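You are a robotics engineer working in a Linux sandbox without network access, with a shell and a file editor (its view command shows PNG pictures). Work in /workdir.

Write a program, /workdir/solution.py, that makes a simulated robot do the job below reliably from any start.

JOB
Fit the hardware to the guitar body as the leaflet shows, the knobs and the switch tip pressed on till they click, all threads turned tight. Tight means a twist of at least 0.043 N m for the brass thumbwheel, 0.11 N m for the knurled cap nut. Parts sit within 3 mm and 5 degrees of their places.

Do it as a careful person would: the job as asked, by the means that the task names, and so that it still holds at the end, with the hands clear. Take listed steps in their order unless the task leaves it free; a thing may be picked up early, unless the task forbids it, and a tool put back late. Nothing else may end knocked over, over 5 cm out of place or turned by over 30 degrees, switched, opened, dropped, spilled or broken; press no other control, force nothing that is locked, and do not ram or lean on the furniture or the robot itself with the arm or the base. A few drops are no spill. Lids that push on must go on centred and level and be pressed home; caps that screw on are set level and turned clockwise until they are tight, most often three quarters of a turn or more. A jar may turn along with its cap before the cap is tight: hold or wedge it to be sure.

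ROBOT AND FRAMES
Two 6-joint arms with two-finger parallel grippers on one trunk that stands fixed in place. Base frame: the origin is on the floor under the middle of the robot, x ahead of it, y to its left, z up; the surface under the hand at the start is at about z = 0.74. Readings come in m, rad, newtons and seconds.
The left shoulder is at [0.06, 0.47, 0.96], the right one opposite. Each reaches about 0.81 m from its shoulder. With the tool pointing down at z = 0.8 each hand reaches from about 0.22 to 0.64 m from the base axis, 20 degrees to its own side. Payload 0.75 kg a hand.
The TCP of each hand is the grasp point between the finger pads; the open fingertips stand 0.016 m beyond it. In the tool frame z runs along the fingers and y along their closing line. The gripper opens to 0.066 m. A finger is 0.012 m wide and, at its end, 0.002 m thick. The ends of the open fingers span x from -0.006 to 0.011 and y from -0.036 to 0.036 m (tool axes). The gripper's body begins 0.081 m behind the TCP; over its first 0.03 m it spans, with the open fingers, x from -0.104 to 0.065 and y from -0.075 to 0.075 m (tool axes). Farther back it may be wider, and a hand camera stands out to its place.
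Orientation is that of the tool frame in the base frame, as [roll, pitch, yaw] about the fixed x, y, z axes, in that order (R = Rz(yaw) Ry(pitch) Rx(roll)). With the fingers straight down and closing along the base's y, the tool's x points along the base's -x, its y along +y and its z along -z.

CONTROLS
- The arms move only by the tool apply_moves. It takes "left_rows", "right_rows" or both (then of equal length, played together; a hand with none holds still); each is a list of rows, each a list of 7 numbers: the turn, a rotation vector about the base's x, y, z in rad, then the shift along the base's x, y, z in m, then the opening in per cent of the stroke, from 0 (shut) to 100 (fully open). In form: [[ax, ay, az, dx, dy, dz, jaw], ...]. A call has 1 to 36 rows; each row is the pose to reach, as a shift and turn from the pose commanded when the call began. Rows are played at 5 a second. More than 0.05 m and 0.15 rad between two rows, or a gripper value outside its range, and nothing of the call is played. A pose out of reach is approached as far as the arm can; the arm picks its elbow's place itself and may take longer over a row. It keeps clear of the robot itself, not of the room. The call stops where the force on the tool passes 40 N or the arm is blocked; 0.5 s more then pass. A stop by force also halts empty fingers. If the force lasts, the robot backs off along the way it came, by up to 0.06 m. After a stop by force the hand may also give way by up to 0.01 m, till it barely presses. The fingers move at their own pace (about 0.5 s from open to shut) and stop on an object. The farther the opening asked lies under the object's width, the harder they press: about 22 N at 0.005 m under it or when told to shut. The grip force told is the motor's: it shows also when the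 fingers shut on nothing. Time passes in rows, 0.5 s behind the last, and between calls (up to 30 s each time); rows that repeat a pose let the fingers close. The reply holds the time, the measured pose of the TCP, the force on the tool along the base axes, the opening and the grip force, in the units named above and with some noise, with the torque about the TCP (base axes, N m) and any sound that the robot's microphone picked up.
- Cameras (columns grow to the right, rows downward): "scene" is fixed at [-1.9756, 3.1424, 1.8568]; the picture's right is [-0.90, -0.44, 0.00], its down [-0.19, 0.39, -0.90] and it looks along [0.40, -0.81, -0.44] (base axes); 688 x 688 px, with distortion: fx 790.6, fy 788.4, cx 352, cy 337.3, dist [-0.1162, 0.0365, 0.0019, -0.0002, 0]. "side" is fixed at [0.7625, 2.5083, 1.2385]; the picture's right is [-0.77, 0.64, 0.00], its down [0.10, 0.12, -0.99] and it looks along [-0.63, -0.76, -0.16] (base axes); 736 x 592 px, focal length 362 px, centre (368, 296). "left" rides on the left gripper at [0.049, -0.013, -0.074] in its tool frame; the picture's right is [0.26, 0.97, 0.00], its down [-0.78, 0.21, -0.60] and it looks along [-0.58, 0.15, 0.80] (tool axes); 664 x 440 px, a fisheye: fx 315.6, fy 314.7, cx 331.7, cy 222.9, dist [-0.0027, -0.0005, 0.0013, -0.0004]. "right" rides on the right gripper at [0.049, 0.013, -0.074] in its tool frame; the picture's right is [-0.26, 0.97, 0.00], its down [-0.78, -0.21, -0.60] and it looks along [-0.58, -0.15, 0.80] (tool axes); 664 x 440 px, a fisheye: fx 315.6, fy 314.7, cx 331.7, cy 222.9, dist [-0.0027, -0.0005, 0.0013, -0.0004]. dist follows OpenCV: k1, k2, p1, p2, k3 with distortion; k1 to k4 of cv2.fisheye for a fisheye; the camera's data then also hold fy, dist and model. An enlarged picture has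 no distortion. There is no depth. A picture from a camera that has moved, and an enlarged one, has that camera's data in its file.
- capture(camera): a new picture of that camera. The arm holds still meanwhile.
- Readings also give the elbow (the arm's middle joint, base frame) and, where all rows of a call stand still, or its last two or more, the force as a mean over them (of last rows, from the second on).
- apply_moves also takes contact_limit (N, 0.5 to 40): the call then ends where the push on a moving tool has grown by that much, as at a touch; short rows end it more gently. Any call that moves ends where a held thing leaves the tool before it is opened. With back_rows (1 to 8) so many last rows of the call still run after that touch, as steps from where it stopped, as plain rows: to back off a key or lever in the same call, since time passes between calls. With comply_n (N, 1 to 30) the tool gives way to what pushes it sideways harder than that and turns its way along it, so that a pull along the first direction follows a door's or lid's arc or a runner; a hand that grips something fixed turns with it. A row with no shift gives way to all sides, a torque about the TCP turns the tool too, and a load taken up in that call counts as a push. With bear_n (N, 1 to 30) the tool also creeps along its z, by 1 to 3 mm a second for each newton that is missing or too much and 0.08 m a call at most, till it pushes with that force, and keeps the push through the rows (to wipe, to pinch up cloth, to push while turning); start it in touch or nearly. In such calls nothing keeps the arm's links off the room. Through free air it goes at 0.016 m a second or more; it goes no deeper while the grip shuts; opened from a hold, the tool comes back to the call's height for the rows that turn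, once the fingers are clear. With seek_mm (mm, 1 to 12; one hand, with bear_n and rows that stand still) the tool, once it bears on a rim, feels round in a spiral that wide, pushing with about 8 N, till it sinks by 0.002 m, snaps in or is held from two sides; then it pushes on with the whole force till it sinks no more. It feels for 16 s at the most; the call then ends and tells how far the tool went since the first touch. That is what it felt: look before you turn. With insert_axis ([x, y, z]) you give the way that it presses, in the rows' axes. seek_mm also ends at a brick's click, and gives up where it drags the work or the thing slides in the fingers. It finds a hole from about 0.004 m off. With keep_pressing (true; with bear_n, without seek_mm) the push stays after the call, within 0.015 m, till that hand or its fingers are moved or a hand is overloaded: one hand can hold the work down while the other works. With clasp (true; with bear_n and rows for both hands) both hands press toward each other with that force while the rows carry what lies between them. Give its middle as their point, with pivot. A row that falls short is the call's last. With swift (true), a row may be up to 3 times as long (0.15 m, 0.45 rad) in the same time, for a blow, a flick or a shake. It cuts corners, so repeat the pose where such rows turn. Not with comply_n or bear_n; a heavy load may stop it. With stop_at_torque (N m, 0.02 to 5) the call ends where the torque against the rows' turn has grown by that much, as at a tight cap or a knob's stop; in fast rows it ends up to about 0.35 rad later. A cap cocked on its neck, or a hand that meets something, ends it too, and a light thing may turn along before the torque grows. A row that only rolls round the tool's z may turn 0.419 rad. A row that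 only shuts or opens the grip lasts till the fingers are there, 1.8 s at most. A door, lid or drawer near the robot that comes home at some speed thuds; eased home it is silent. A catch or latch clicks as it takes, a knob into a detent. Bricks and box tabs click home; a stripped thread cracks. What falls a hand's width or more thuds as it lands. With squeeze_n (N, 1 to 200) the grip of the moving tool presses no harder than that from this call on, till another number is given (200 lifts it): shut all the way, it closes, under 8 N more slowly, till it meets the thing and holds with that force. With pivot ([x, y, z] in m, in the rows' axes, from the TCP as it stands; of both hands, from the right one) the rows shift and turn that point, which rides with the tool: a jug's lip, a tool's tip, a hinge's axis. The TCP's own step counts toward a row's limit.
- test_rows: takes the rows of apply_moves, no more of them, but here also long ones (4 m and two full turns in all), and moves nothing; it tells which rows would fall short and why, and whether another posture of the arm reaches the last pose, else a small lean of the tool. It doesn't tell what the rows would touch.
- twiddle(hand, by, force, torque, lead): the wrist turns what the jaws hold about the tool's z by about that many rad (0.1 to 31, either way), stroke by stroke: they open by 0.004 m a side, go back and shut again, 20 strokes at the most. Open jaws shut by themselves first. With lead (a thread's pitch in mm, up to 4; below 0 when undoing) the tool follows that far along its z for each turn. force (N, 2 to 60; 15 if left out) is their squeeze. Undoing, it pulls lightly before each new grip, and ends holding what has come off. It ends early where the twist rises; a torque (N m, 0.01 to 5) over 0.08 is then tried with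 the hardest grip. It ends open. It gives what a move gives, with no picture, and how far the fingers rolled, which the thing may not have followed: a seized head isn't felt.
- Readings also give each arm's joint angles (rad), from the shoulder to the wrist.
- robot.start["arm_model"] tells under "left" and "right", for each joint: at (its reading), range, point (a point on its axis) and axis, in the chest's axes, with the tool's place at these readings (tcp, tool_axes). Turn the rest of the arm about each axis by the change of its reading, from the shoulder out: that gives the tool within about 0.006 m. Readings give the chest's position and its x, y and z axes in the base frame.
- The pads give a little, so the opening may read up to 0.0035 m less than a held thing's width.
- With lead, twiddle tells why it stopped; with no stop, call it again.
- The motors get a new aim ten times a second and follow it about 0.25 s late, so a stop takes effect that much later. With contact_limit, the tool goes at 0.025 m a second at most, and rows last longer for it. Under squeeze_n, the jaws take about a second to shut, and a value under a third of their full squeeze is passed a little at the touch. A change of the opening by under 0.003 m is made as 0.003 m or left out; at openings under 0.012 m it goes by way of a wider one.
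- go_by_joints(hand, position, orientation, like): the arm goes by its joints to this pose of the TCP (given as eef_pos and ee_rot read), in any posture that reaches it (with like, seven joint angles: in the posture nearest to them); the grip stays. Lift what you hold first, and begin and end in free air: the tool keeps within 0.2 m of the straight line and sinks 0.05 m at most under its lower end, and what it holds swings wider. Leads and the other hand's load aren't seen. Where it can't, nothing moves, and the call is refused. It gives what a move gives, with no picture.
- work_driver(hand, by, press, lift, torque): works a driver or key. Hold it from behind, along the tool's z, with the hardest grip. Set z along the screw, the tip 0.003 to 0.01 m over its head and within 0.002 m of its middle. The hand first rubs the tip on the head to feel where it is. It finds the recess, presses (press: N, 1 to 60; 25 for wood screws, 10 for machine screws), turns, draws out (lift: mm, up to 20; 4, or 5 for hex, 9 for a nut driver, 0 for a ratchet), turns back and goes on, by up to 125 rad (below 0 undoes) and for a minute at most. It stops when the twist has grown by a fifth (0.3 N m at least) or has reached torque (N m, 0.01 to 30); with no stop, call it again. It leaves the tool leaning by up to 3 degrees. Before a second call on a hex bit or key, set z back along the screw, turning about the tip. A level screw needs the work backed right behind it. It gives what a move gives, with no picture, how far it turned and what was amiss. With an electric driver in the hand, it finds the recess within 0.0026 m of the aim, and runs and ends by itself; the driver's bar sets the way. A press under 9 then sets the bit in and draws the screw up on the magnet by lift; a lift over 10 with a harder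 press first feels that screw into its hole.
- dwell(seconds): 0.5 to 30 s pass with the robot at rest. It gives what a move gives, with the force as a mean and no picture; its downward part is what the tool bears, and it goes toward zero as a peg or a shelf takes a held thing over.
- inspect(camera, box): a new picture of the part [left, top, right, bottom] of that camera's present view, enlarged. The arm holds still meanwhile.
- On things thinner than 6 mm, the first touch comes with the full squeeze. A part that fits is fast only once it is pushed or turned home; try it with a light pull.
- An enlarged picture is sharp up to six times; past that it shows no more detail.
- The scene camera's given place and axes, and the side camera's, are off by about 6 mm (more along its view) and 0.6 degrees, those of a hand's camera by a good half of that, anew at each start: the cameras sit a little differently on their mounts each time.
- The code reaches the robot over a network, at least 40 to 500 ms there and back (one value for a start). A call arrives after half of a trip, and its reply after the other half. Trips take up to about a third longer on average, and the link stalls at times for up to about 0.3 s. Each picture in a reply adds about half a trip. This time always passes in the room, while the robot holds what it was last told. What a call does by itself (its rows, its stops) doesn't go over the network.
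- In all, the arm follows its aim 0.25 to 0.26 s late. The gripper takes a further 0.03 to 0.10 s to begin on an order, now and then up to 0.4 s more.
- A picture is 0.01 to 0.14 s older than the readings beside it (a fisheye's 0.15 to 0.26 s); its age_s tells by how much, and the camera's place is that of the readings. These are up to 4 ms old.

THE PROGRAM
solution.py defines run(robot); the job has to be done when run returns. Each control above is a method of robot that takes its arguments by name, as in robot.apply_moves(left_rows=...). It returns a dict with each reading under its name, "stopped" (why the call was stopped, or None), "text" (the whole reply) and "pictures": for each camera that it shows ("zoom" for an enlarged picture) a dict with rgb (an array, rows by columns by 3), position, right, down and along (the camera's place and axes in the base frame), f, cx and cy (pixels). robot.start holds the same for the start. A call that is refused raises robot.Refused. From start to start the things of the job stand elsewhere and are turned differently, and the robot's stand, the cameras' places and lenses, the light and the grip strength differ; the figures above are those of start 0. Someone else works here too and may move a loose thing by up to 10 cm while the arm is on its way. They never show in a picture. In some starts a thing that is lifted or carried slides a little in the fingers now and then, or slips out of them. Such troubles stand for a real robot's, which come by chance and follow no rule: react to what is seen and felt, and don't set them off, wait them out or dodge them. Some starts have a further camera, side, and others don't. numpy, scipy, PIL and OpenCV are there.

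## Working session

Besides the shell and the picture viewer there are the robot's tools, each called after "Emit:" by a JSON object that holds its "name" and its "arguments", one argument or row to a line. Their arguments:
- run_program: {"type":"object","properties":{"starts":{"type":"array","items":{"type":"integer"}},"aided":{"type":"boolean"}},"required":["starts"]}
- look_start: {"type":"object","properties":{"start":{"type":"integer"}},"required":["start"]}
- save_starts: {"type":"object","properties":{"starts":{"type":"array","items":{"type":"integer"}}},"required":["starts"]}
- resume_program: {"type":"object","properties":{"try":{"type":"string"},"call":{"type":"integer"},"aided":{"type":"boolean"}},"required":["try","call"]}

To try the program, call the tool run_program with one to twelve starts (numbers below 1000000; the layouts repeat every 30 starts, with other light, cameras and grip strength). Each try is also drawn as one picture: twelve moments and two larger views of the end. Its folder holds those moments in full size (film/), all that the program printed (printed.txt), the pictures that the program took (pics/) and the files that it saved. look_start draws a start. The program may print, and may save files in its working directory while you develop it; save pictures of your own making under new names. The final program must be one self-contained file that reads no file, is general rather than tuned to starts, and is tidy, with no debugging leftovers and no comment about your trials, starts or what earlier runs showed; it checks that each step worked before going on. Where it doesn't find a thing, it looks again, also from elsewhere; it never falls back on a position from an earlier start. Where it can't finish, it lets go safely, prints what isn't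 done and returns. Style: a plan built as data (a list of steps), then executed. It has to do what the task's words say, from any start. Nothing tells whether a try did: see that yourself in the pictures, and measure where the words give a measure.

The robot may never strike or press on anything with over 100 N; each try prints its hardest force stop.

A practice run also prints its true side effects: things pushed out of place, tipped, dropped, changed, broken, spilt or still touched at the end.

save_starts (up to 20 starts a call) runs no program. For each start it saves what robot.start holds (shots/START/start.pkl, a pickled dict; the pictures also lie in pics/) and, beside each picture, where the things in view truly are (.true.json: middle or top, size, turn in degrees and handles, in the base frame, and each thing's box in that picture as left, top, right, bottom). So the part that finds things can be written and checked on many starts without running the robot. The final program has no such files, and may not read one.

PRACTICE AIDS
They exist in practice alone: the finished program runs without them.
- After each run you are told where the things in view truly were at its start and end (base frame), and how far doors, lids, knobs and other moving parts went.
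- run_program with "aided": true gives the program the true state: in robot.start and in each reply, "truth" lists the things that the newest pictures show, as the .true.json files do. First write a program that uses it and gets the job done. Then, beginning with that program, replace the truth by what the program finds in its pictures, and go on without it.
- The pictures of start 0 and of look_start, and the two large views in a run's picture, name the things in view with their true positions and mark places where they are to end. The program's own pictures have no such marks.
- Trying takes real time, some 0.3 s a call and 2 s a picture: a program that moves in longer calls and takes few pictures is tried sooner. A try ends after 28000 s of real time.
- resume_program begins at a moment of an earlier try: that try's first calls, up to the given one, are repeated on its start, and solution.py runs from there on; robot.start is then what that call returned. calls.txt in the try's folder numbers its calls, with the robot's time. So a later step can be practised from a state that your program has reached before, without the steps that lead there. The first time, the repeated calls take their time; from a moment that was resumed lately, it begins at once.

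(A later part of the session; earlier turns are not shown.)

```bash
cd /workdir; cat src/50_arm.py src/55_chart.py src/60_world.py src/65_scene.py
```

```text
# ---------------------------------------------------------------- moving an arm

STROKE = 66 * MM
WRIST_LENGTH, WRIST_REACH = 0.2, 0.606
TRAVEL_WRIST_Z = 1.09
FRICTION_LAG = np.array([4.8, 12.8, 7.0, 2.2, 1.6, 5.2]) * 1e-3
READY_JOINTS = np.array([0.0, 0.3, 1.4, 0.0, 1.4, 0.0])


def rows_between(start, end):
    """Poses from one command to the next in steps that a row may take."""
    step = difference(end, start)
    only_rolls = norm(step[:3]) < 0.2 * MM and angle_between(start[:3, 2], end[:3, 2]) < 0.002
    count = int(max(norm(step[:3]) / 0.048, norm(step[3:]) / (0.41 if only_rolls else 0.145))) + 1
    return [nudged(start, step * (i + 1) / count) for i in range(count)]


class Arm:
    """One arm. Its poses are true ones, as far as the learnt joint errors tell them."""

    def __init__(self, robot, side):
        self.robot, self.side = robot, side
        self.mirror = 1 if side == "right" else -1
        start = robot.start
        self.chain = Chain(start["arm_model"][side],
                           pose(start["chest position"], np.transpose(start["chest axes"])))
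        self.errors = np.array([0, 5, -17, 0, 0, 0, 0, 0, 0]) * 1e-3
        self.bias = np.zeros(6)
        self.jaw = STROKE
        self.command, self.held, self.cloth = None, None, None
        self.heard = ""
        self.note(start)
        data = start["pictures"][side]
        self.lens = Lens(data)
        axes = Rotation.from_matrix(np.transpose([data["right"], data["down"], data["along"]]))
        self.mount = inverse(self.reading) @ pose(data["position"], axes.as_matrix())

    def note(self, reply):
        """Take in the readings of a reply."""
        def read(name):
            return np.array(reply[f"{self.side}_{name}"], float)
        self.reply = reply
        self.reading = pose(read("eef_pos"), Rotation.from_euler("xyz", read("ee_rot")).as_matrix())
        self.joints = self.chain.solve(self.reading, read("joint angles")[MOVING_JOINTS])[0]
        self.width, self.force = float(read("gripper_width")), read("ft_force")
        self.heard += "".join(line for line in reply["text"].splitlines() if "heard" in line)
        return reply

    def tool_with(self, errors):
        return pose(errors[6:]) @ self.chain.forward(self.joints + errors[:6])

    @property
    def tool(self):
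        return self.tool_with(self.errors)

    @property
    def camera(self):
        return self.tool @ self.mount

    @property
    def shoulder(self):
        return self.chain.shoulder + self.errors[6:]

    def bearing(self, place):
        """The azimuth of a place from the shoulder."""
        return float(np.arctan2(*(place[:2] - self.shoulder[:2])[::-1]))

    def spare_reach(self, target):
        return WRIST_REACH - norm(carry(target, -WRIST_LENGTH * Z) - self.shoulder)

    def reaches(self, target, spare=0.0):
        """Whether the arm gets to a pose with some reach and some travel of each joint to spare."""
        joints = self.joints_for(target) if self.spare_reach(target) > spare else None
        return joints is not None and (np.minimum(joints - self.chain.limits[:, 0],
                                                  self.chain.limits[:, 1] - joints) > 0.1).all()

    def drawn_in(self, target):
        """A pose moved level toward the shoulder as far as it lies out of reach."""
        wrist = carry(target, -WRIST_LENGTH * Z) - self.shoulder
        excess = norm(wrist[:2]) - np.sqrt((WRIST_REACH - 5 * MM) ** 2 - wrist[2] ** 2)
        return pose(-unit(wrist * (1, 1, 0)) * max(0, excess)) @ target

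    def above(self, target):
        """The pose over a target from which the hand can swing about without touching anything."""
        lift = TRAVEL_WRIST_Z - carry(target, -WRIST_LENGTH * Z)[2]
        return self.drawn_in(raised(target, max(0, lift)))

    def joints_for(self, target, near=None):
        """The joint readings at which the tool is at the target, or None if it is out of reach."""
        if self.spare_reach(target) < -2 * MM:
            return None
        near = self.seed(target) if near is None else near + self.errors[:6]
        joints, miss = self.chain.solve(pose(-self.errors[6:]) @ target, near)
        return joints - self.errors[:6] if miss < 1e-4 else None

    def seed(self, target):
        """Rough joint angles for a pose, with the elbow up and the wrist not flipped."""
        wrist = carry(target, -WRIST_LENGTH * Z) - self.chain.shoulder
        joints = READY_JOINTS.copy()
        joints[0] = np.arctan2(wrist[1], wrist[0])
        joints[5] = np.clip(wrap(joints[0] - np.arctan2(-target[0, 1], target[1, 1])), -3, 3)
        return joints

    def sag(self, joints):
        """How far gravity bends each joint away from its command."""
        tool, axes, points = self.chain.links(joints)
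        elbow, wrist, hand = ((np.cross(place - points, -Z) * axes).sum(1)
                              for place in (points[2], points[4], carry(tool, -0.09 * Z)))
        return np.array([0, 6 + 59 * elbow[1] - 33 * wrist[1] + 36 * hand[1],
                         43 * wrist[2] - 4 * hand[2] - 0.8, 95 * hand[3], 64 * hand[4], 0]) * 1e-3

    def aim(self, joints, direction):
        """The command that brings the joints to these readings when they come in a direction."""
        return self.chain.forward(joints - self.sag(joints) - self.bias + FRICTION_LAG * direction)

    def jump(self, target):
        """Go to a pose by the joints. This also makes the commanded pose known again."""
        joints = self.joints_for(target)
        if joints is None:
            raise Trouble(f"the {self.side} hand can't reach a pose")
        self.bias[:] = 0
        command = self.aim(joints, np.clip((joints - self.joints) / 0.004, -1, 1))
        self.note(self.robot.go_by_joints(
            hand=self.side, position=command[:3, 3].tolist(),
            orientation=Rotation.from_matrix(command[:3, :3]).as_euler("xyz").tolist(),
            like=np.insert(joints, 2, 0.0).tolist()))
        self.command = None if self.reply["stopped"] else command
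        self.check_hold()
        if self.reply["stopped"]:
            raise Trouble(f"the {self.side} hand was stopped on its way")

    def play(self, commands, **options):
        """Play commanded poses as rows, in as many calls as that takes."""
        if self.command is None:
            self.command = self.aim(self.joints, 0)
        commands = [row for pair in zip([self.command] + commands, commands) for row in rows_between(*pair)]
        for first in range(0, len(commands), 36):
            part = commands[first:first + 36]
            steps = [difference(command, self.command) for command in part]
            rows = [[*map(float, step[3:]), *map(float, step[:3]), 100 * self.jaw / STROKE]
                    for step in steps]
            self.note(self.robot.apply_moves(**{f"{self.side}_rows": rows}, **options))
            self.command = None if self.reply["stopped"] else part[-1]
            self.check_hold()
            if self.reply["stopped"]:
                break
        return self.reply

    def check_hold(self):
        if self.held and self.width < 2 * self.held.kind.half_width - 6 * MM:
            name, self.held = self.held.kind.name, None
            raise Trouble(f"the {name} slipped out of the fingers")

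    def follow(self, targets, hold=1, keen=None, **options):
        """Pass through poses, a row each, making up for sag and friction.

        Friction is made up for in full where a joint turns by keen or more in a row."""
        joints = [self.joints]
        for target in targets:
            joints.append(self.joints_for(target, joints[-1]))
            if joints[-1] is None:
                raise Trouble(f"the {self.side} hand can't follow a way")
        directions = np.clip(np.diff(joints, axis=0) / (keen or 0.002 / len(targets)), -1, 1)
        commands = [self.aim(*pair) for pair in zip(joints[1:], directions)]
        self.play(commands + commands[-1:] * hold, **options)

    def move(self, target, step=25 * MM, hold=1, **options):
        """Go straight to a pose. Returns what is still missing."""
        start = self.tool
        way = difference(target, start)
        count = int(max(norm(way[:3]) / step, norm(way[3:]) / (4 * step))) + 1
        self.follow([nudged(start, way * (i + 1) / count) for i in range(count)], hold, **options)
        return difference(target, self.tool)

    def travel(self, target):
        """Go to a pose in free air: straight if it is near, else over the top of everything."""
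        way = difference(target, self.tool)
        if norm(way[:2]) > 0.03 or norm(way[3:]) > 0.3:
            self.rise()
            self.jump(self.above(target))
        if norm(difference(target, self.tool)[:3]) > 8 * MM:
            self.move(target)
        else:
            self.rest()

    def rise(self):
        if self.above(self.tool)[2, 3] > self.tool[2, 3] + 12 * MM:
            self.move(self.above(self.tool), 35 * MM, hold=0)

    def settle(self, target, sideways=1 * MM, height=1.5 * MM, step=12 * MM, tries=6):
        """Move to a pose in free air and repeat that until the readings agree with it."""
        for _ in range(tries):
            miss = self.move(target, step)
            self.bias += 0.3 * np.clip(self.joints - self.joints_for(target, self.joints), -0.01, 0.01)
            if norm(miss[:2]) < sideways and abs(miss[2]) < height:
                break
        return miss

    def grip(self, width, rows=4, **options):
        """Set the opening while the arm rests in the middle of its friction."""
        self.jaw = width
        return self.play([self.aim(self.joints, 0)] * rows, **options)

    def rest(self, seconds=0.5):
        return self.note(self.robot.dwell(seconds=seconds))

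    def look(self, points=None):
        """A picture from the hand's camera, enlarged to the given points if there are any."""
        if points is None:
            data = self.robot.capture(camera=self.side)["pictures"][self.side]
        else:
            pixels = self.lens.pixels(carry(inverse(self.camera), points))
            half = np.clip(np.ptp(pixels, axis=0).max() / 2 + 6, 50, 219)
            middle = np.clip((pixels.min(0) + pixels.max(0)) / 2, half, self.lens.size - half)
            box = [int(v) for v in np.r_[middle - half, middle + half]]
            data = self.robot.inspect(camera=self.side, box=box)["pictures"]["zoom"]
        return self.picture(data)

    def picture(self, data):
        fingers = [carry(inverse(self.mount), solid) for solid in finger_solids(self.width)]
        return Picture(data, self.camera, fingers, self.cloth)


# ---------------------------------------------------------------- the table from above

CELL = 2 * MM
GRID_X, GRID_Y = np.meshgrid(np.arange(0.12, 0.92, CELL), np.arange(-0.74, 0.74, CELL), indexing="ij")
GRID_CORNER = np.array([GRID_X[0, 0], GRID_Y[0, 0]])
CORNERS = np.array([(1, 1), (-1, 1), (-1, -1), (1, -1)])
BOARD_OUTLINE = CORNERS * (72, 58) * MM
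BOARD_HEIGHT = 10 * MM
IN_ZONE = (abs(GRID_Y) < 0.62) & (GRID_X > 0.16) & (GRID_X < 0.9)


def cells_of(points):
    """Row and column of the cells under points, kept within the grid."""
    index = np.round((np.asarray(points)[..., :2] - GRID_CORNER) / CELL).astype(int)
    return tuple(np.moveaxis(np.clip(index, 0, np.array(GRID_X.shape) - 1), -1, 0))


def drawn(polygon, corner, shape):
    """A mask of a polygon on a grid with the given first cell."""
    mask = np.zeros(shape, np.uint8)
    cv2.fillPoly(mask, [np.round((polygon[:, 1::-1] - corner[::-1]) / CELL * 16).astype(np.int32)],
                 1, shift=4)
    return mask


def footprint(polygon, margin=0.0):
    return grown(drawn(polygon, GRID_CORNER, GRID_X.shape), margin) > 0


def grown(layer, margin):
    size = 2 * int(round(margin / CELL)) + 1
    return cv2.dilate(layer, cv2.getStructuringElement(cv2.MORPH_ELLIPSE, (size, size)))


def shadow(solid):
    """The outline of a convex solid from above."""
    return solid[cv2.convexHull(np.float32(solid[:, :2]), returnPoints=False).ravel(), :2]


def placed(outline, frame):
    return outline @ frame[:2, :2].T + frame[:2, 3]


class Chart:
    """How much of each colour pictures show at each cell, at the heights given for the cells."""

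    def __init__(self, pictures, heights):
        points = np.stack(np.broadcast_arrays(GRID_X, GRID_Y, heights), -1).reshape(-1, 3)
        total = np.zeros(GRID_X.shape, np.float32)
        self.shares = {colour: total.copy() for colour in COLOURS}
        for picture in pictures:
            seen, pixels = picture.sight(points)
            distance = np.linalg.norm(points - picture.camera[:3, 3], axis=1)
            weight = np.float32(seen * (0.3 / distance) ** 6).reshape(total.shape)
            total += weight
            smooth = cv2.GaussianBlur(picture.image, (0, 0), 0.7)
            for colour, share in colour_shares(smooth, picture.cloth).items():
                self.shares[colour] += weight * picture.colours(pixels.reshape(*total.shape, 2), share)
        self.seen = total > 0.01
        for share in self.shares.values():
            share *= self.seen / (total + 1e-9)

    def matches(self, colours, outline, yaws, free, gap, stride=1, seen=0.8):
        """Places on free cells where colours fill an outline and end there: rows of merit, x, y, yaw."""
        layer = np.dstack([sum(self.shares[colour] for colour in colours), np.float32(self.seen)])
        blur = max(3, int(np.ptp(outline, axis=0).min() / 3 / CELL))
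        likely = free & (cv2.blur(layer[..., 0], (blur, blur)) > 0.3)
        centres = np.argwhere(likely[::stride, ::stride])[:30000] * stride
        if not len(centres):
            return np.zeros((0, 4))
        count = int((np.linalg.norm(outline, axis=1).max() + gap) / CELL) + 5
        inside = drawn(outline, np.full(2, -count * CELL), (2 * count + 1,) * 2)
        probes = [np.argwhere(mask) - count
                  for mask in (inside, grown(inside, gap + 6 * MM) - grown(inside, gap))]
        probes = [np.random.default_rng(0).permutation(cells)[:160 * stride] for cells in probes]
        merits = []
        for yaw in yaws:
            means = []
            for cells, least in zip(probes, (seen, seen / 2)):
                spots = np.float32(centres[:, None] + placed(cells, flat_pose(0, 0, 0, yaw)))
                share, known = cv2.remap(layer, spots[..., 1], spots[..., 0], cv2.INTER_NEAREST).mean(1).T
                means.append(share / np.maximum(known, least))
            merits.append(means[0] - means[1])
        rows = np.c_[np.max(merits, 0), GRID_CORNER + CELL * centres, np.take(yaws, np.argmax(merits, 0))]
        return rows[np.argsort(-rows[:, 0])]

    def parts(self, floor, free, shallow):
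        """The parts on the free cells, big ones first. Black ones are looked for on shallow cells only."""
        found, free = [], free.copy()
        for kinds in LOOKALIKES:
            cells = free & shallow if kinds[0].colours == ["black"] else free
            rows = [(*row, kind) for kind in kinds for row in self.matches(
                kind.colours, shadow(kind.solid), [0] if kind.round else around(60)[:30], cells,
                kind.height / 5)]
            for merit, x, y, yaw, kind in sorted(rows, key=lambda row: -row[0]):
                if merit > (0.3 if kind.round else 0.5) and free[cells_of((x, y))]:
                    part = Part(kind, flat_pose(x, y, floor[cells_of((x, y))], yaw), merit)
                    if kind.crest:
                        yellow = self.shares["gold"] + self.shares["board"] + self.shares["cream"]
                        saddles = yellow[footprint(shadow(part.solid))].mean()
                        part.kind = BRIDGE if saddles > 0.15 else TAILPIECE
                    found.append(part)
                    free &= ~footprint(shadow(part.solid), 3 * MM + kind.height / 3)
        return found

    def foreign(self, known):
        """The cells of things that are too big or too far out to be parts, apart from known ones."""
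        strange = np.uint8((self.shares["cloth"] < 0.3) & ~known)
        strange = cv2.morphologyEx(strange, cv2.MORPH_OPEN, np.ones((7, 7), np.uint8))
        _, labels, sizes, _ = cv2.connectedComponentsWithStats(strange)
        big = sizes[labels, cv2.CC_STAT_AREA] * CELL ** 2 > 0.015
        return (strange > 0) & (big | np.isin(labels, labels[~IN_ZONE]))


# ---------------------------------------------------------------- where the guitar and the hands are

JOINT_DOUBT = np.array([13, 5, 8, 40, 18, 45, 3, 3, 2]) * 1e-3
TOOL_DOUBT = spread_of(0.8 * MM, 0.3 * DEG)


class Tracker:
    """A Kalman filter for the guitar's place and both arms' joint errors, fed by pictures."""

    def __init__(self, arms):
        self.arms = arms
        self.place = np.zeros(3)
        self.spread = np.diag(np.r_[np.ones(3), JOINT_DOUBT, JOINT_DOUBT] ** 2)
        self.fitted = []

    @staticmethod
    def frame_at(place):
        return flat_pose(place[0], place[1], TABLE_Z + BODY_HEIGHT, place[2])

    @property
    def guitar(self):
        return self.frame_at(self.place)

    def loosen(self, shift, angle):
        """Allow for the guitar having moved by about this much."""
        self.spread[:3, :3] += np.diag([shift, shift, angle]) ** 2

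    def restart(self, place):
        """Forget where the guitar was, for a rough new place."""
        self.place = np.array(place, float)
        self.spread[:3], self.spread[:, :3] = 0, 0
        self.loosen(20 * MM, 5 * DEG)

    def forecast(self, arm):
        """The guitar's expected pose in an arm's camera, its slope in the state and its spread."""
        first = 3 + 9 * self.arms.index(arm)

        def seen(step):
            tool = nudged(arm.tool_with(arm.errors + step[3:12]), step[12:])
            return inverse(tool @ arm.mount) @ self.frame_at(self.place + step[:3])

        expected = seen(np.zeros(18))
        slopes = np.array([difference(seen(1e-5 * e), expected) for e in np.eye(18)]).T / 1e-5
        slope = np.zeros((6, 21))
        slope[:, :3], slope[:, first:first + 9] = slopes[:, :3], slopes[:, 3:12]
        spread = slope @ self.spread @ slope.T + slopes[:, 12:] @ TOOL_DOUBT @ slopes[:, 12:].T
        return expected, slope, spread

    def edges(self, frame):
        return guitar_edges(frame, self.fitted)

    def observe(self, arm, picture):
        """Find the guitar in a picture. Returns its pose as this arm sees it now, or None."""
        expected, slope, spread = self.forecast(arm)
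        span = 2.5 * np.sqrt(np.trace(spread[:2, :2]) / 2) / norm(expected[:3, 3])
        fit = lock_on(picture, self.edges, expected, np.clip(span, 1.5 * DEG, 7.5 * DEG), spread)
        if fit.share < 0.62 or fit.matched < (15 if span < 2 * DEG else 30):
            return None
        gain = self.spread @ slope.T @ np.linalg.inv(spread)
        step = gain @ difference(fit.frame, expected)
        left = np.linalg.inv(np.linalg.inv(spread) + fit.information)
        self.spread -= gain @ (spread - left) @ gain.T
        self.place += step[:3]
        for i, other in enumerate(self.arms):
            other.errors += step[3 + 9 * i:12 + 9 * i]
        return arm.camera @ fit.frame


# ---------------------------------------------------------------- what lies where

PEGS = np.array([(x, y, 0) for x in (-45, 0, 45) for y in (-30, 0, 30) if x or y]) * MM
PEG_RADIUS, PEG_HEIGHT = 7 * MM, 6 * MM


def cylinder(foot, radius, height):
    return np.vstack([circle(foot + Z * z, radius, around(12)) for z in (0, height)])


class Scene:
    """The guitar with its fitted parts, the peg board, the loose parts and what else is in the way."""

    def __init__(self, tracker):
        self.tracker = tracker
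        self.board = None
        self.loose = []
        self.foreign = np.zeros(GRID_X.shape, bool)

    @property
    def guitar(self):
        return self.tracker.guitar

    def floor(self):
        """The height at each cell of what a part would rest on."""
        floor = np.full(GRID_X.shape, TABLE_Z)
        if self.board is not None:
            floor[footprint(placed(BOARD_OUTLINE, self.board))] = TABLE_Z + BOARD_HEIGHT
        floor[footprint(placed(BODY_OUTLINE, self.guitar))] = TABLE_Z + BODY_HEIGHT
        return floor - self.cavities(-2 * MM) * CAVITY_DEPTH

    def cavities(self, margin):
        return np.any([footprint(placed(place[:2] + (CAVITY_HALF + margin) * CORNERS, self.guitar))
                       for place in CAVITIES.values()], 0)

    def pegs(self):
        return [] if self.board is None else list(carry(raised(self.board, BOARD_HEIGHT), PEGS))

    def fixtures(self):
        """Convex solids of all that stands on the guitar."""
        solids = [cylinder(pin.place, pin.base_radius, pin.base_height) for pin in PINS.values()]
        solids += [solid for pin in PINS.values() for solid in pin_solids(pin)]
        return [carry(self.guitar, solid) for solid in solids + [part.envelope for part in self.tracker.fitted]]

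    def heights(self, without=None):
        """The height at each cell of the highest thing there."""
        heights = self.floor()
        solids = [part.envelope for part in self.loose if part is not without] + self.fixtures()
        for solid in solids + [cylinder(peg, PEG_RADIUS, PEG_HEIGHT) for peg in self.pegs()]:
            heights = np.maximum(heights, footprint(shadow(solid)) * solid[:, 2].max())
        return np.maximum(heights, self.foreign * (TABLE_Z + 0.3))

    def floors_at(self, part):
        """The heights that a part near this place may rest on, the likeliest first."""
        floor = self.floor()
        under = footprint(shadow(part.solid), 2 * MM)
        floors = [floor[cells_of(part.middle)], *np.unique(floor[under])]
        for peg in self.pegs():
            if norm((peg - part.middle)[:2]) < PEG_RADIUS + part.kind.half_length:
                floors.insert(0 if part.kind is WHEEL else len(floors), peg[2] + PEG_HEIGHT)
        floors += [solid[:, 2].max() for solid in self.fixtures() if (footprint(shadow(solid)) & under).any()][:1]
        return list(dict.fromkeys(floors))

    def update(self, pictures, complete=False):
        """Take in wide pictures. Complete ones show the whole table."""
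        body = footprint(placed(BODY_OUTLINE, self.guitar))
        chart = Chart(pictures, TABLE_Z + BOARD_HEIGHT + body * BODY_HEIGHT)
        for merit, x, y, yaw in chart.matches(["board"], BOARD_OUTLINE, around(120)[:60],
                                              IN_ZONE & ~body, 2 * MM, 2, 0.9)[:1]:
            if merit > 0.7:
                self.board = flat_pose(x, y, TABLE_Z, yaw)
        floor = self.floor()
        if complete:
            self.foreign = chart.foreign(grown(np.uint8(floor > TABLE_Z), 20 * MM) > 0)
        free = IN_ZONE & ~(body & (grown(np.uint8(~body), 18 * MM) > 0))
        free &= grown(np.uint8(self.foreign), 8 * MM) == 0
        for solid in self.fixtures():
            free &= ~footprint(shadow(solid), 9 * MM)
        found = chart.parts(floor, free, ~self.cavities(12 * MM))
        unseen = grown(np.uint8(~chart.seen), 8 * MM)
        self.loose = found + [old for old in self.loose if unseen[cells_of(old.middle)] and all(
            norm((old.middle - new.middle)[:2]) > old.kind.half_length + 5 * MM for new in found)]
```

```bash
cd /workdir; cat src/70_grasp.py src/80_job.py
```

```text
# ---------------------------------------------------------------- choosing grasps

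HOVER = 28 * MM
LEANS = np.array([-37, -25, -15, -8, 0, 8, 15, 22, 29, 36, 43, 50]) * DEG
FINGERTIP_CORNERS = np.array([(-1, 0, 15), (9, 0, 15)]) * MM


@dataclass
class Grasp:
    """A lean, an azimuth relative to the part's heading and an offset along it toward the wrist."""
    lean: float
    twist: float
    offset: float = 0.0
    pad_x: float = PAD_X

    def askew(self, part):
        """By how much the closing fingers will turn the part."""
        return 0.0 if part.kind.round and not part.lying else wrap(2 * self.twist) / 2

    def opening(self, part):
        return part.width + 14 * MM + 0.03 * abs(self.askew(part))

    def pinch(self, part):
        along = turn(Z * (part.heading + self.twist - self.askew(part))) @ X
        return part.middle - self.offset * along

    def tool(self, part):
        point, bottom = self.pinch(part), part.solid[:, 2].min()
        if part.lying:
            tips = max(bottom + 1.2 * MM, point[2] - 6 * MM)
        else:
            tips = point[2] - part.kind.middle[2] + part.kind.grip_height
            point[2] = tips + 4 * MM
        tool = leaning(point, self.lean, part.heading + self.twist) @ pose((-self.pad_x, 0, -FINGER_TIP))
        return tool @ pose(Z * (carry(tool, FINGERTIP_CORNERS)[:, 2].min() - tips) / np.cos(self.lean))

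    def held(self, part, tool):
        """The part in the frame of a tool that has shut on it, and so centred it and turned it square."""
        held = part.seen_from(inverse(tool))
        pinch = carry(inverse(tool), self.pinch(part))
        if part.kind.round:
            square = turn_onto(held.frame[:3, 2], held.frame[:3, 2] * (1, 0, 1))
        else:
            across = held.frame[:3, 2 if part.lying else 1]
            square = turn_onto(across, Y * np.sign(across[1]))
        return held.seen_from(pose(pinch * (1, 0, 1), square) @ pose(-pinch))


def grasps_of(part):
    """All grasps of a part, each with a cost that is the higher the less sure it is."""
    if part.kind.round:
        shapes = [(twist, 0, 0) for twist in ((0, np.pi) if part.lying else around(24))]
        shapes += [(end + skew * DEG, 0, 1) for end in (0, np.pi) for skew in (15, -15)] * part.lying
    else:
        shapes = [(end + skew * DEG, offset * MM, offset / 15 + abs(skew) / 12)
                  for end in (0, np.pi) for skew in (0, 15, -15, 30, -30, 42, -42) for offset in (0, 8, 19, 30)]
    return [(cost + abs(lean) * (2 if lean > 0 else 2.5), Grasp(lean, twist, offset))
            for twist, offset, cost in shapes for lean in LEANS]


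class Room:
    """The heights of the things on the table, for trying out poses of a hand."""

    def __init__(self, heights):
        self.heights = np.float32(heights)
        self.for_fingers = grown(self.heights, 2 * MM)
        self.for_body = grown(self.heights, 10 * MM) + 6 * MM

    def crowding(self, tool, *widths):
        """How many points of the fingers would touch something; infinite if the gripper's body would."""
        body = carry(tool, BODY_POINTS)
        if (body[:, 2] < self.for_body[cells_of(body)]).any():
            return np.inf
        fingers = carry(tool, np.vstack([finger_points(width) for width in widths]))
        return np.clip((self.for_fingers[cells_of(fingers)] - fingers[:, 2]) / (3 * MM), 0, 1).sum()

    def grasps(self, arm, part, failed=()):
        """The grasps of a part that an arm may reach, best first. failed holds tool poses to shun."""
        ranked = []
        for cost, grasp in grasps_of(part):
            tool = grasp.tool(part)
            if arm.spare_reach(tool) > 2 * MM:
                cost += 0.06 * self.crowding(tool, part.width, grasp.opening(part))
                cost += 0.15 * abs(wrap(part.heading + grasp.twist - arm.bearing(part.middle)))
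                cost += 0.6 * np.clip(1 - arm.spare_reach(tool) / (12 * MM), 0, 1)
                cost += sum(0.8 for other in failed if norm(difference(other, tool) * (25, 25, 0, 1, 1, 1)) < 0.6)
                ranked.append((cost, grasp))
        return (grasp for cost, grasp in sorted(ranked, key=lambda pair: pair[0])
                if cost < np.inf and arm.reaches(grasp.tool(part)))

    def spins(self, arm, held, seat):
        """The turns about a seat's upright at which an arm can put a held part there, best first."""
        ranked = []
        for spin in around(24 if held.kind.round else 2):
            tool = seat @ flat_pose(0, 0, 0, spin) @ inverse(held.frame)
            if arm.spare_reach(raised(tool, 15 * MM)) > 6 * MM:
                width = 2 * held.kind.half_width
                cost = 0.2 * self.crowding(raised(tool, 2 * MM), width, width + 8 * MM)
                cost += abs(wrap(np.arctan2(-tool[0, 1], tool[1, 1]) - arm.bearing(seat[:3, 3])))
                ranked.append((cost, spin, tool))
        return (spin for cost, spin, tool in sorted(ranked, key=lambda entry: entry[0])
                if cost < 4 and arm.reaches(tool))

    def spots(self, arm, kind, shunned):
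        """Bare places, handy for an arm, where a part can be put down, best first."""
        bare = np.uint8((self.heights < TABLE_Z + MM) & ~shunned)
        space = cv2.distanceTransform(bare, cv2.DIST_L2, 5) * CELL - kind.half_length
        cost = np.hypot(GRID_X - 0.43, GRID_Y + 0.4 * arm.mirror) + 4 * np.maximum(0, 45 * MM - space)
        cost[space < 15 * MM] = np.inf
        for _ in range(6):
            cell = np.unravel_index(cost.argmin(), cost.shape)
            if cost[cell] < np.inf:
                yield np.array([GRID_X[cell], GRID_Y[cell], TABLE_Z])
            cost[np.hypot(GRID_X - GRID_X[cell], GRID_Y - GRID_Y[cell]) < 0.05] = np.inf

    def put_down(self, arm, held, lean, shunned):
        """A tool pose with the given lean that puts a held part on a bare place, or None."""
        width = 2 * held.kind.half_width
        for spot in self.spots(arm, held.kind, shunned):
            for twist in (0, 0.4, -0.4, 0.8, -0.8, 1.3, -1.3):
                rotation = (leaning(spot, lean, arm.bearing(spot) + twist) @ held.frame)[:3, :3]
                tool = held.kind.resting(spot, rotation, TABLE_Z) @ inverse(held.frame)
                tool = raised(tool, max(0, TABLE_Z + MM - carry(tool, FINGERTIP_CORNERS)[:, 2].min()))
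                if self.crowding(tool, width + 10 * MM) < 1 and arm.reaches(tool, 8 * MM):
                    return tool
        return None


def righting_lean(part, grasp):
    """The lean at which a grasp puts a part down a quarter turn nearer to upright, if it can."""
    if not part.kind.round or part.tilt < 50 * DEG:
        return None
    swing = np.sign(np.cos(grasp.twist)) if part.lying else -np.sign(grasp.lean)
    lean = np.clip(grasp.lean + swing * np.pi / 2, LEANS[0], LEANS[-1])
    return lean if abs(lean - grasp.lean) > 75 * DEG else None


# ---------------------------------------------------------------- looking about and handling parts
# Poses are given for the right arm and mirrored for the left one.

PARKED = (0.28, -0.40, -0.15, 0.0)
SURVEY_VIEWS = [(0.30, -0.40, -0.25, 0.0), (0.57, -0.45, 0.0, -0.3), (0.47, -0.30, -0.25, 0.3),
                (0.32, -0.25, -0.25, 0.3), (0.27, -0.05, -0.25, 0.3)]
SEARCH_VIEWS = [(0.32, -0.06, -0.2, 0.0), (0.26, -0.15, -0.25, 0.5), (0.42, -0.2, 0.0, 0.8)]
GUITAR_VIEWS = [(0.0, 0.0, 0.13, 0.17), (0.2, 1.2, 0.09, 0.17), (0.6, 0.3, 0.02, 0.15)]
GUITAR_FEATURES = np.array([(-120, -120, 0), (50, -110, 20), (50, 110, 0), (-100, 30, 0), (-50, 110, 0)]) * MM
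GOOD_MERIT, POOR_MERIT = 0.6, 0.38


class Bench:
    """Both arms, and what they know of the table."""

    def __init__(self, robot):
        self.robot = robot
        self.arms = {side: Arm(robot, side) for side in ("left", "right")}
        self.tracker = Tracker(list(self.arms.values()))
        self.scene = Scene(self.tracker)
        self.arm = None
        self.failed_grasps, self.false_parts = [], []
        self.kept_clear = np.zeros(GRID_X.shape, bool)

    def view(self, arm, x, y, lean, azimuth):
        return leaning((x, y * arm.mirror, 1.0), lean, azimuth * arm.mirror)

    def park(self, arm):
        arm.rise()
        arm.jump(self.view(arm, *PARKED))

    def use(self, side):
        """Work with one arm; the other one gets out of its way."""
        if self.arm not in (None, self.arms[side]):
            self.park(self.arm)
        self.arm = self.arms[side]
        return self.arm

    def wide_picture(self, tool):
        arm = self.arm
        if arm.jaw < STROKE:
            arm.rise()
            arm.grip(STROKE, 2)
        arm.travel(arm.drawn_in(tool))
        return arm.look()

    def search_guitar(self):
        """Find the guitar by its outline, wherever it lies."""
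        for view in SEARCH_VIEWS:
            picture = self.wide_picture(self.view(self.arm, *view))
            rows = Chart([picture], TABLE_Z + 0.8 * BODY_HEIGHT).matches(
                ["body", "flank"], BODY_OUTLINE, around(72), IN_ZONE, 4 * MM, 4, 0.55)
            for _ in range(2):
                if len(rows):
                    self.tracker.restart(rows[0, 1:])
                    if self.tracker.observe(self.arm, picture) is not None:
                        return
                    rows = rows[abs(wrap(rows[:, 3] - rows[0, 3])) > 0.3]
        raise Trouble("the guitar body can't be found")

    def glance_at_guitar(self):
        """The guitar's pose as the arm sees it from where it is, or None."""
        arm = self.arm
        picture = arm.look(carry(self.tracker.guitar, GUITAR_FEATURES))
        if arm.held:
            picture.blockers.append(carry(inverse(arm.mount), arm.held.envelope))
        self.tracker.loosen(0.3 * MM, 0.1 * DEG)
        guitar = self.tracker.observe(arm, picture)
        if guitar is None:
            spread = self.tracker.spread.copy()
            self.tracker.loosen(6 * MM, 2 * DEG)
            guitar = self.tracker.observe(arm, picture)
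            if guitar is None:
                self.tracker.spread = spread
        return guitar

    def study_guitar(self, views=GUITAR_VIEWS):
        """Look at the guitar from several sides, which also tells the arm's joint errors."""
        arm = self.arm
        for lean, azimuth, ahead, distance in views:
            middle = carry(self.tracker.guitar, GUITAR_FEATURES.mean(0))
            tool = leaning(middle, lean, azimuth * arm.mirror) @ pose((ahead, 0, -distance))
            arm.travel(arm.drawn_in(pose(X * max(0, 0.3 - tool[0, 3])) @ tool))
            if self.glance_at_guitar() is None:
                self.search_guitar()

    def survey(self):
        return [self.wide_picture(self.view(self.arm, *view)) for view in SURVEY_VIEWS]

    def look_about(self, place):
        """Chart the neighbourhood of a place anew."""
        azimuth = self.arm.bearing(place)
        tools = [leaning((*place[:2], 1.0), -0.1, azimuth + twist) @ pose(0.1 * X) for twist in (0.6, -0.6)]
        self.scene.update([self.wide_picture(pose(X * max(0, 0.27 - tool[0, 3])) @ tool) for tool in tools])

    def candidates(self, kind):
        """The loose parts that may be of a kind, those near the arm and not yet in doubt first."""
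        def rank(part):
            doubts = sum(norm((part.middle - place)[:2]) < 12 * MM for place in self.false_parts)
            return doubts, part.kind is not kind, part.merit < 0.45, norm(part.middle - self.arms[kind.side].shoulder)

        return [part for part in sorted(self.scene.loose, key=rank) if rank(part)[0] < 2 and part.kind is kind]

    def find(self, kind, choose):
        """A loose part of a kind, examined closely. choose(part) gives the grasp to look from, if any."""
        searches = [kind.side, "left" if kind.side == "right" else "right", kind.side]
        for _ in range(10):
            for guess in self.candidates(kind)[:1]:
                part = self.examine(guess, choose(guess))
                if part is None:
                    self.false_parts.append(guess.middle)
                    self.look_about(guess.middle)
                elif part.kind is kind:
                    return part
                break
            else:
                if not searches:
                    break
                self.use(searches.pop(0))
                self.scene.update(self.survey())
        raise Trouble(f"no {kind.name} can be found")

    def any_grasp(self, part):
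        """Take up the arm that best reaches a part, and give its best grasp."""
        room = Room(self.scene.heights(part))
        for side in sorted(self.arms, key=lambda side: side != part.kind.side):
            for grasp in room.grasps(self.arms[side], part, self.failed_grasps):
                self.use(side)
                return grasp
        raise Trouble(f"the {part.kind.name} lies out of reach")

    def close_picture(self, part, tool):
        arm = self.arm
        arm.jaw = STROKE
        arm.travel(arm.drawn_in(raised(tool, HOVER)))
        return arm.look(part.surroundings(12 * MM))

    def examine(self, guess, grasp):
        """What really lies where a part was seen, or None; doubtful cases get more views."""
        if grasp:
            self.use(guess.kind.side)
        grasp = grasp or self.any_grasp(guess)
        floors = self.scene.floors_at(guess)
        pictures = [self.close_picture(guess, grasp.tool(guess))]
        pool = readings(pictures[0], guess, floors, 10 * MM)[:3]
        part = pool[0]
        uneven = len(floors) > 1 and guess.kind is not WHEEL
        if part.merit > POOR_MERIT and (part.tilt > 8 * DEG or part.merit < GOOD_MERIT or uneven):
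            room, azimuth = Room(self.scene.heights()), guess.heading + grasp.twist
            for twist in (1.1, -1.1):
                for lean in LEANS[LEANS >= 0]:
                    tool = leaning(part.middle + Z * 8 * MM, lean, azimuth + twist) @ pose(-Z * FINGER_TIP)
                    if room.crowding(raised(tool, HOVER), STROKE) < 1 and self.arm.reaches(raised(tool, HOVER)):
                        pictures.append(self.close_picture(part, tool))
                        pool += readings(pictures[-1], guess, floors, 10 * MM)[:2]
                        break
            part = agreed(pictures, pool)
        self.scene.loose = [other for other in self.scene.loose if other is not guess]
        if part.merit < POOR_MERIT:
            return None
        self.scene.loose.append(part)
        return part

    def pick(self, part, grasp):
        """Take a part and lift it. Returns whether that worked."""
        arm, seen = self.arm, part
        way = difference(arm.drawn_in(raised(grasp.tool(part), HOVER)), arm.tool)
        if norm(way[:3]) > 8 * MM or norm(way[3:]) > 0.12:
            picture = self.close_picture(part, grasp.tool(part))
            seen = refined(picture, slid(picture, part, part.kind.edges, 3 * MM), (1.5 * MM, 2.5 * DEG))
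            if seen.merit < min(POOR_MERIT, part.merit - 0.25):
                return False
        tool = grasp.tool(seen)
        arm.jaw = grasp.opening(seen)
        arm.move(arm.drawn_in(raised(tool, 0.7 * HOVER)), 12 * MM)
        miss = arm.settle(tool, 1.3 * MM, 0.8 * MM, tries=5)
        if norm(miss[:3]) < 3.5 * MM:
            arm.grip(0)
        if not -4 * MM < arm.width - seen.width < 2 * MM:
            self.failed_grasps.append(tool)
            self.let_go(grasp.opening(seen))
            return False
        self.scene.loose.remove(part)
        arm.held = grasp.held(seen, arm.tool)
        arm.move(arm.drawn_in(raised(arm.tool, 0.04)), 12 * MM)
        self.look_in_hand()
        return True

    def look_in_hand(self):
        arm = self.arm
        part = arm.held.seen_from(arm.tool)
        seen = in_hand(arm.look(part.surroundings(5 * MM)), part, arm.tool)
        if seen.merit > POOR_MERIT:
            arm.held = seen.seen_from(inverse(arm.tool))

    def let_go(self, opening=None):
        """Ease off, open the fingers a little and lift the hand clear."""
        arm = self.arm
        arm.grip(arm.jaw, 1)
        arm.held = None
        arm.grip(opening or min(arm.width + 10 * MM, STROKE), 3)
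        arm.move(arm.drawn_in(raised(arm.tool, HOVER)), 10 * MM)

    def put_down(self, lean=None):
        """Put the held part on a bare place, with a lean of the hand or else as upright as it can be."""
        arm = self.arm
        if lean is None:
            lean = np.arctan2(arm.held.frame[0, 2], -arm.held.frame[2, 2])
            lean = np.clip(lean, LEANS[0], LEANS[-1]) if abs(lean) < 65 * DEG else 0.0
        tool = Room(self.scene.heights()).put_down(arm, arm.held, lean, self.kept_clear)
        if tool is None:
            raise Trouble(f"there is no room for the {arm.held.kind.name}")
        arm.travel(arm.drawn_in(raised(tool, 15 * MM)))
        arm.move(raised(tool, -1 * MM), 5 * MM)
        part = arm.held.seen_from(arm.tool)
        self.let_go()
        self.scene.loose.append(part)

    def restage(self, part):
        """Move a part to a handy place, and nearer to upright if it is not."""
        self.any_grasp(part)
        room = Room(self.scene.heights(part))
        grasps = list(islice(room.grasps(self.arm, part, self.failed_grasps), 40))
        options = [(grasp, righting_lean(part, grasp)) for grasp in grasps
                   if room.crowding(grasp.tool(part), grasp.opening(part)) < 8]
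        options = [option for option in options if option[1] is not None]
        for grasp, lean in options + [(grasp, grasp.lean) for grasp in grasps]:
            if room.put_down(self.arm, grasp.held(part, grasp.tool(part)), lean, self.kept_clear) is not None:
                if self.pick(part, grasp):
                    self.put_down(None if part.tilt < 50 * DEG else lean)
                return
        raise Trouble(f"the {part.kind.name} can't be moved")
```

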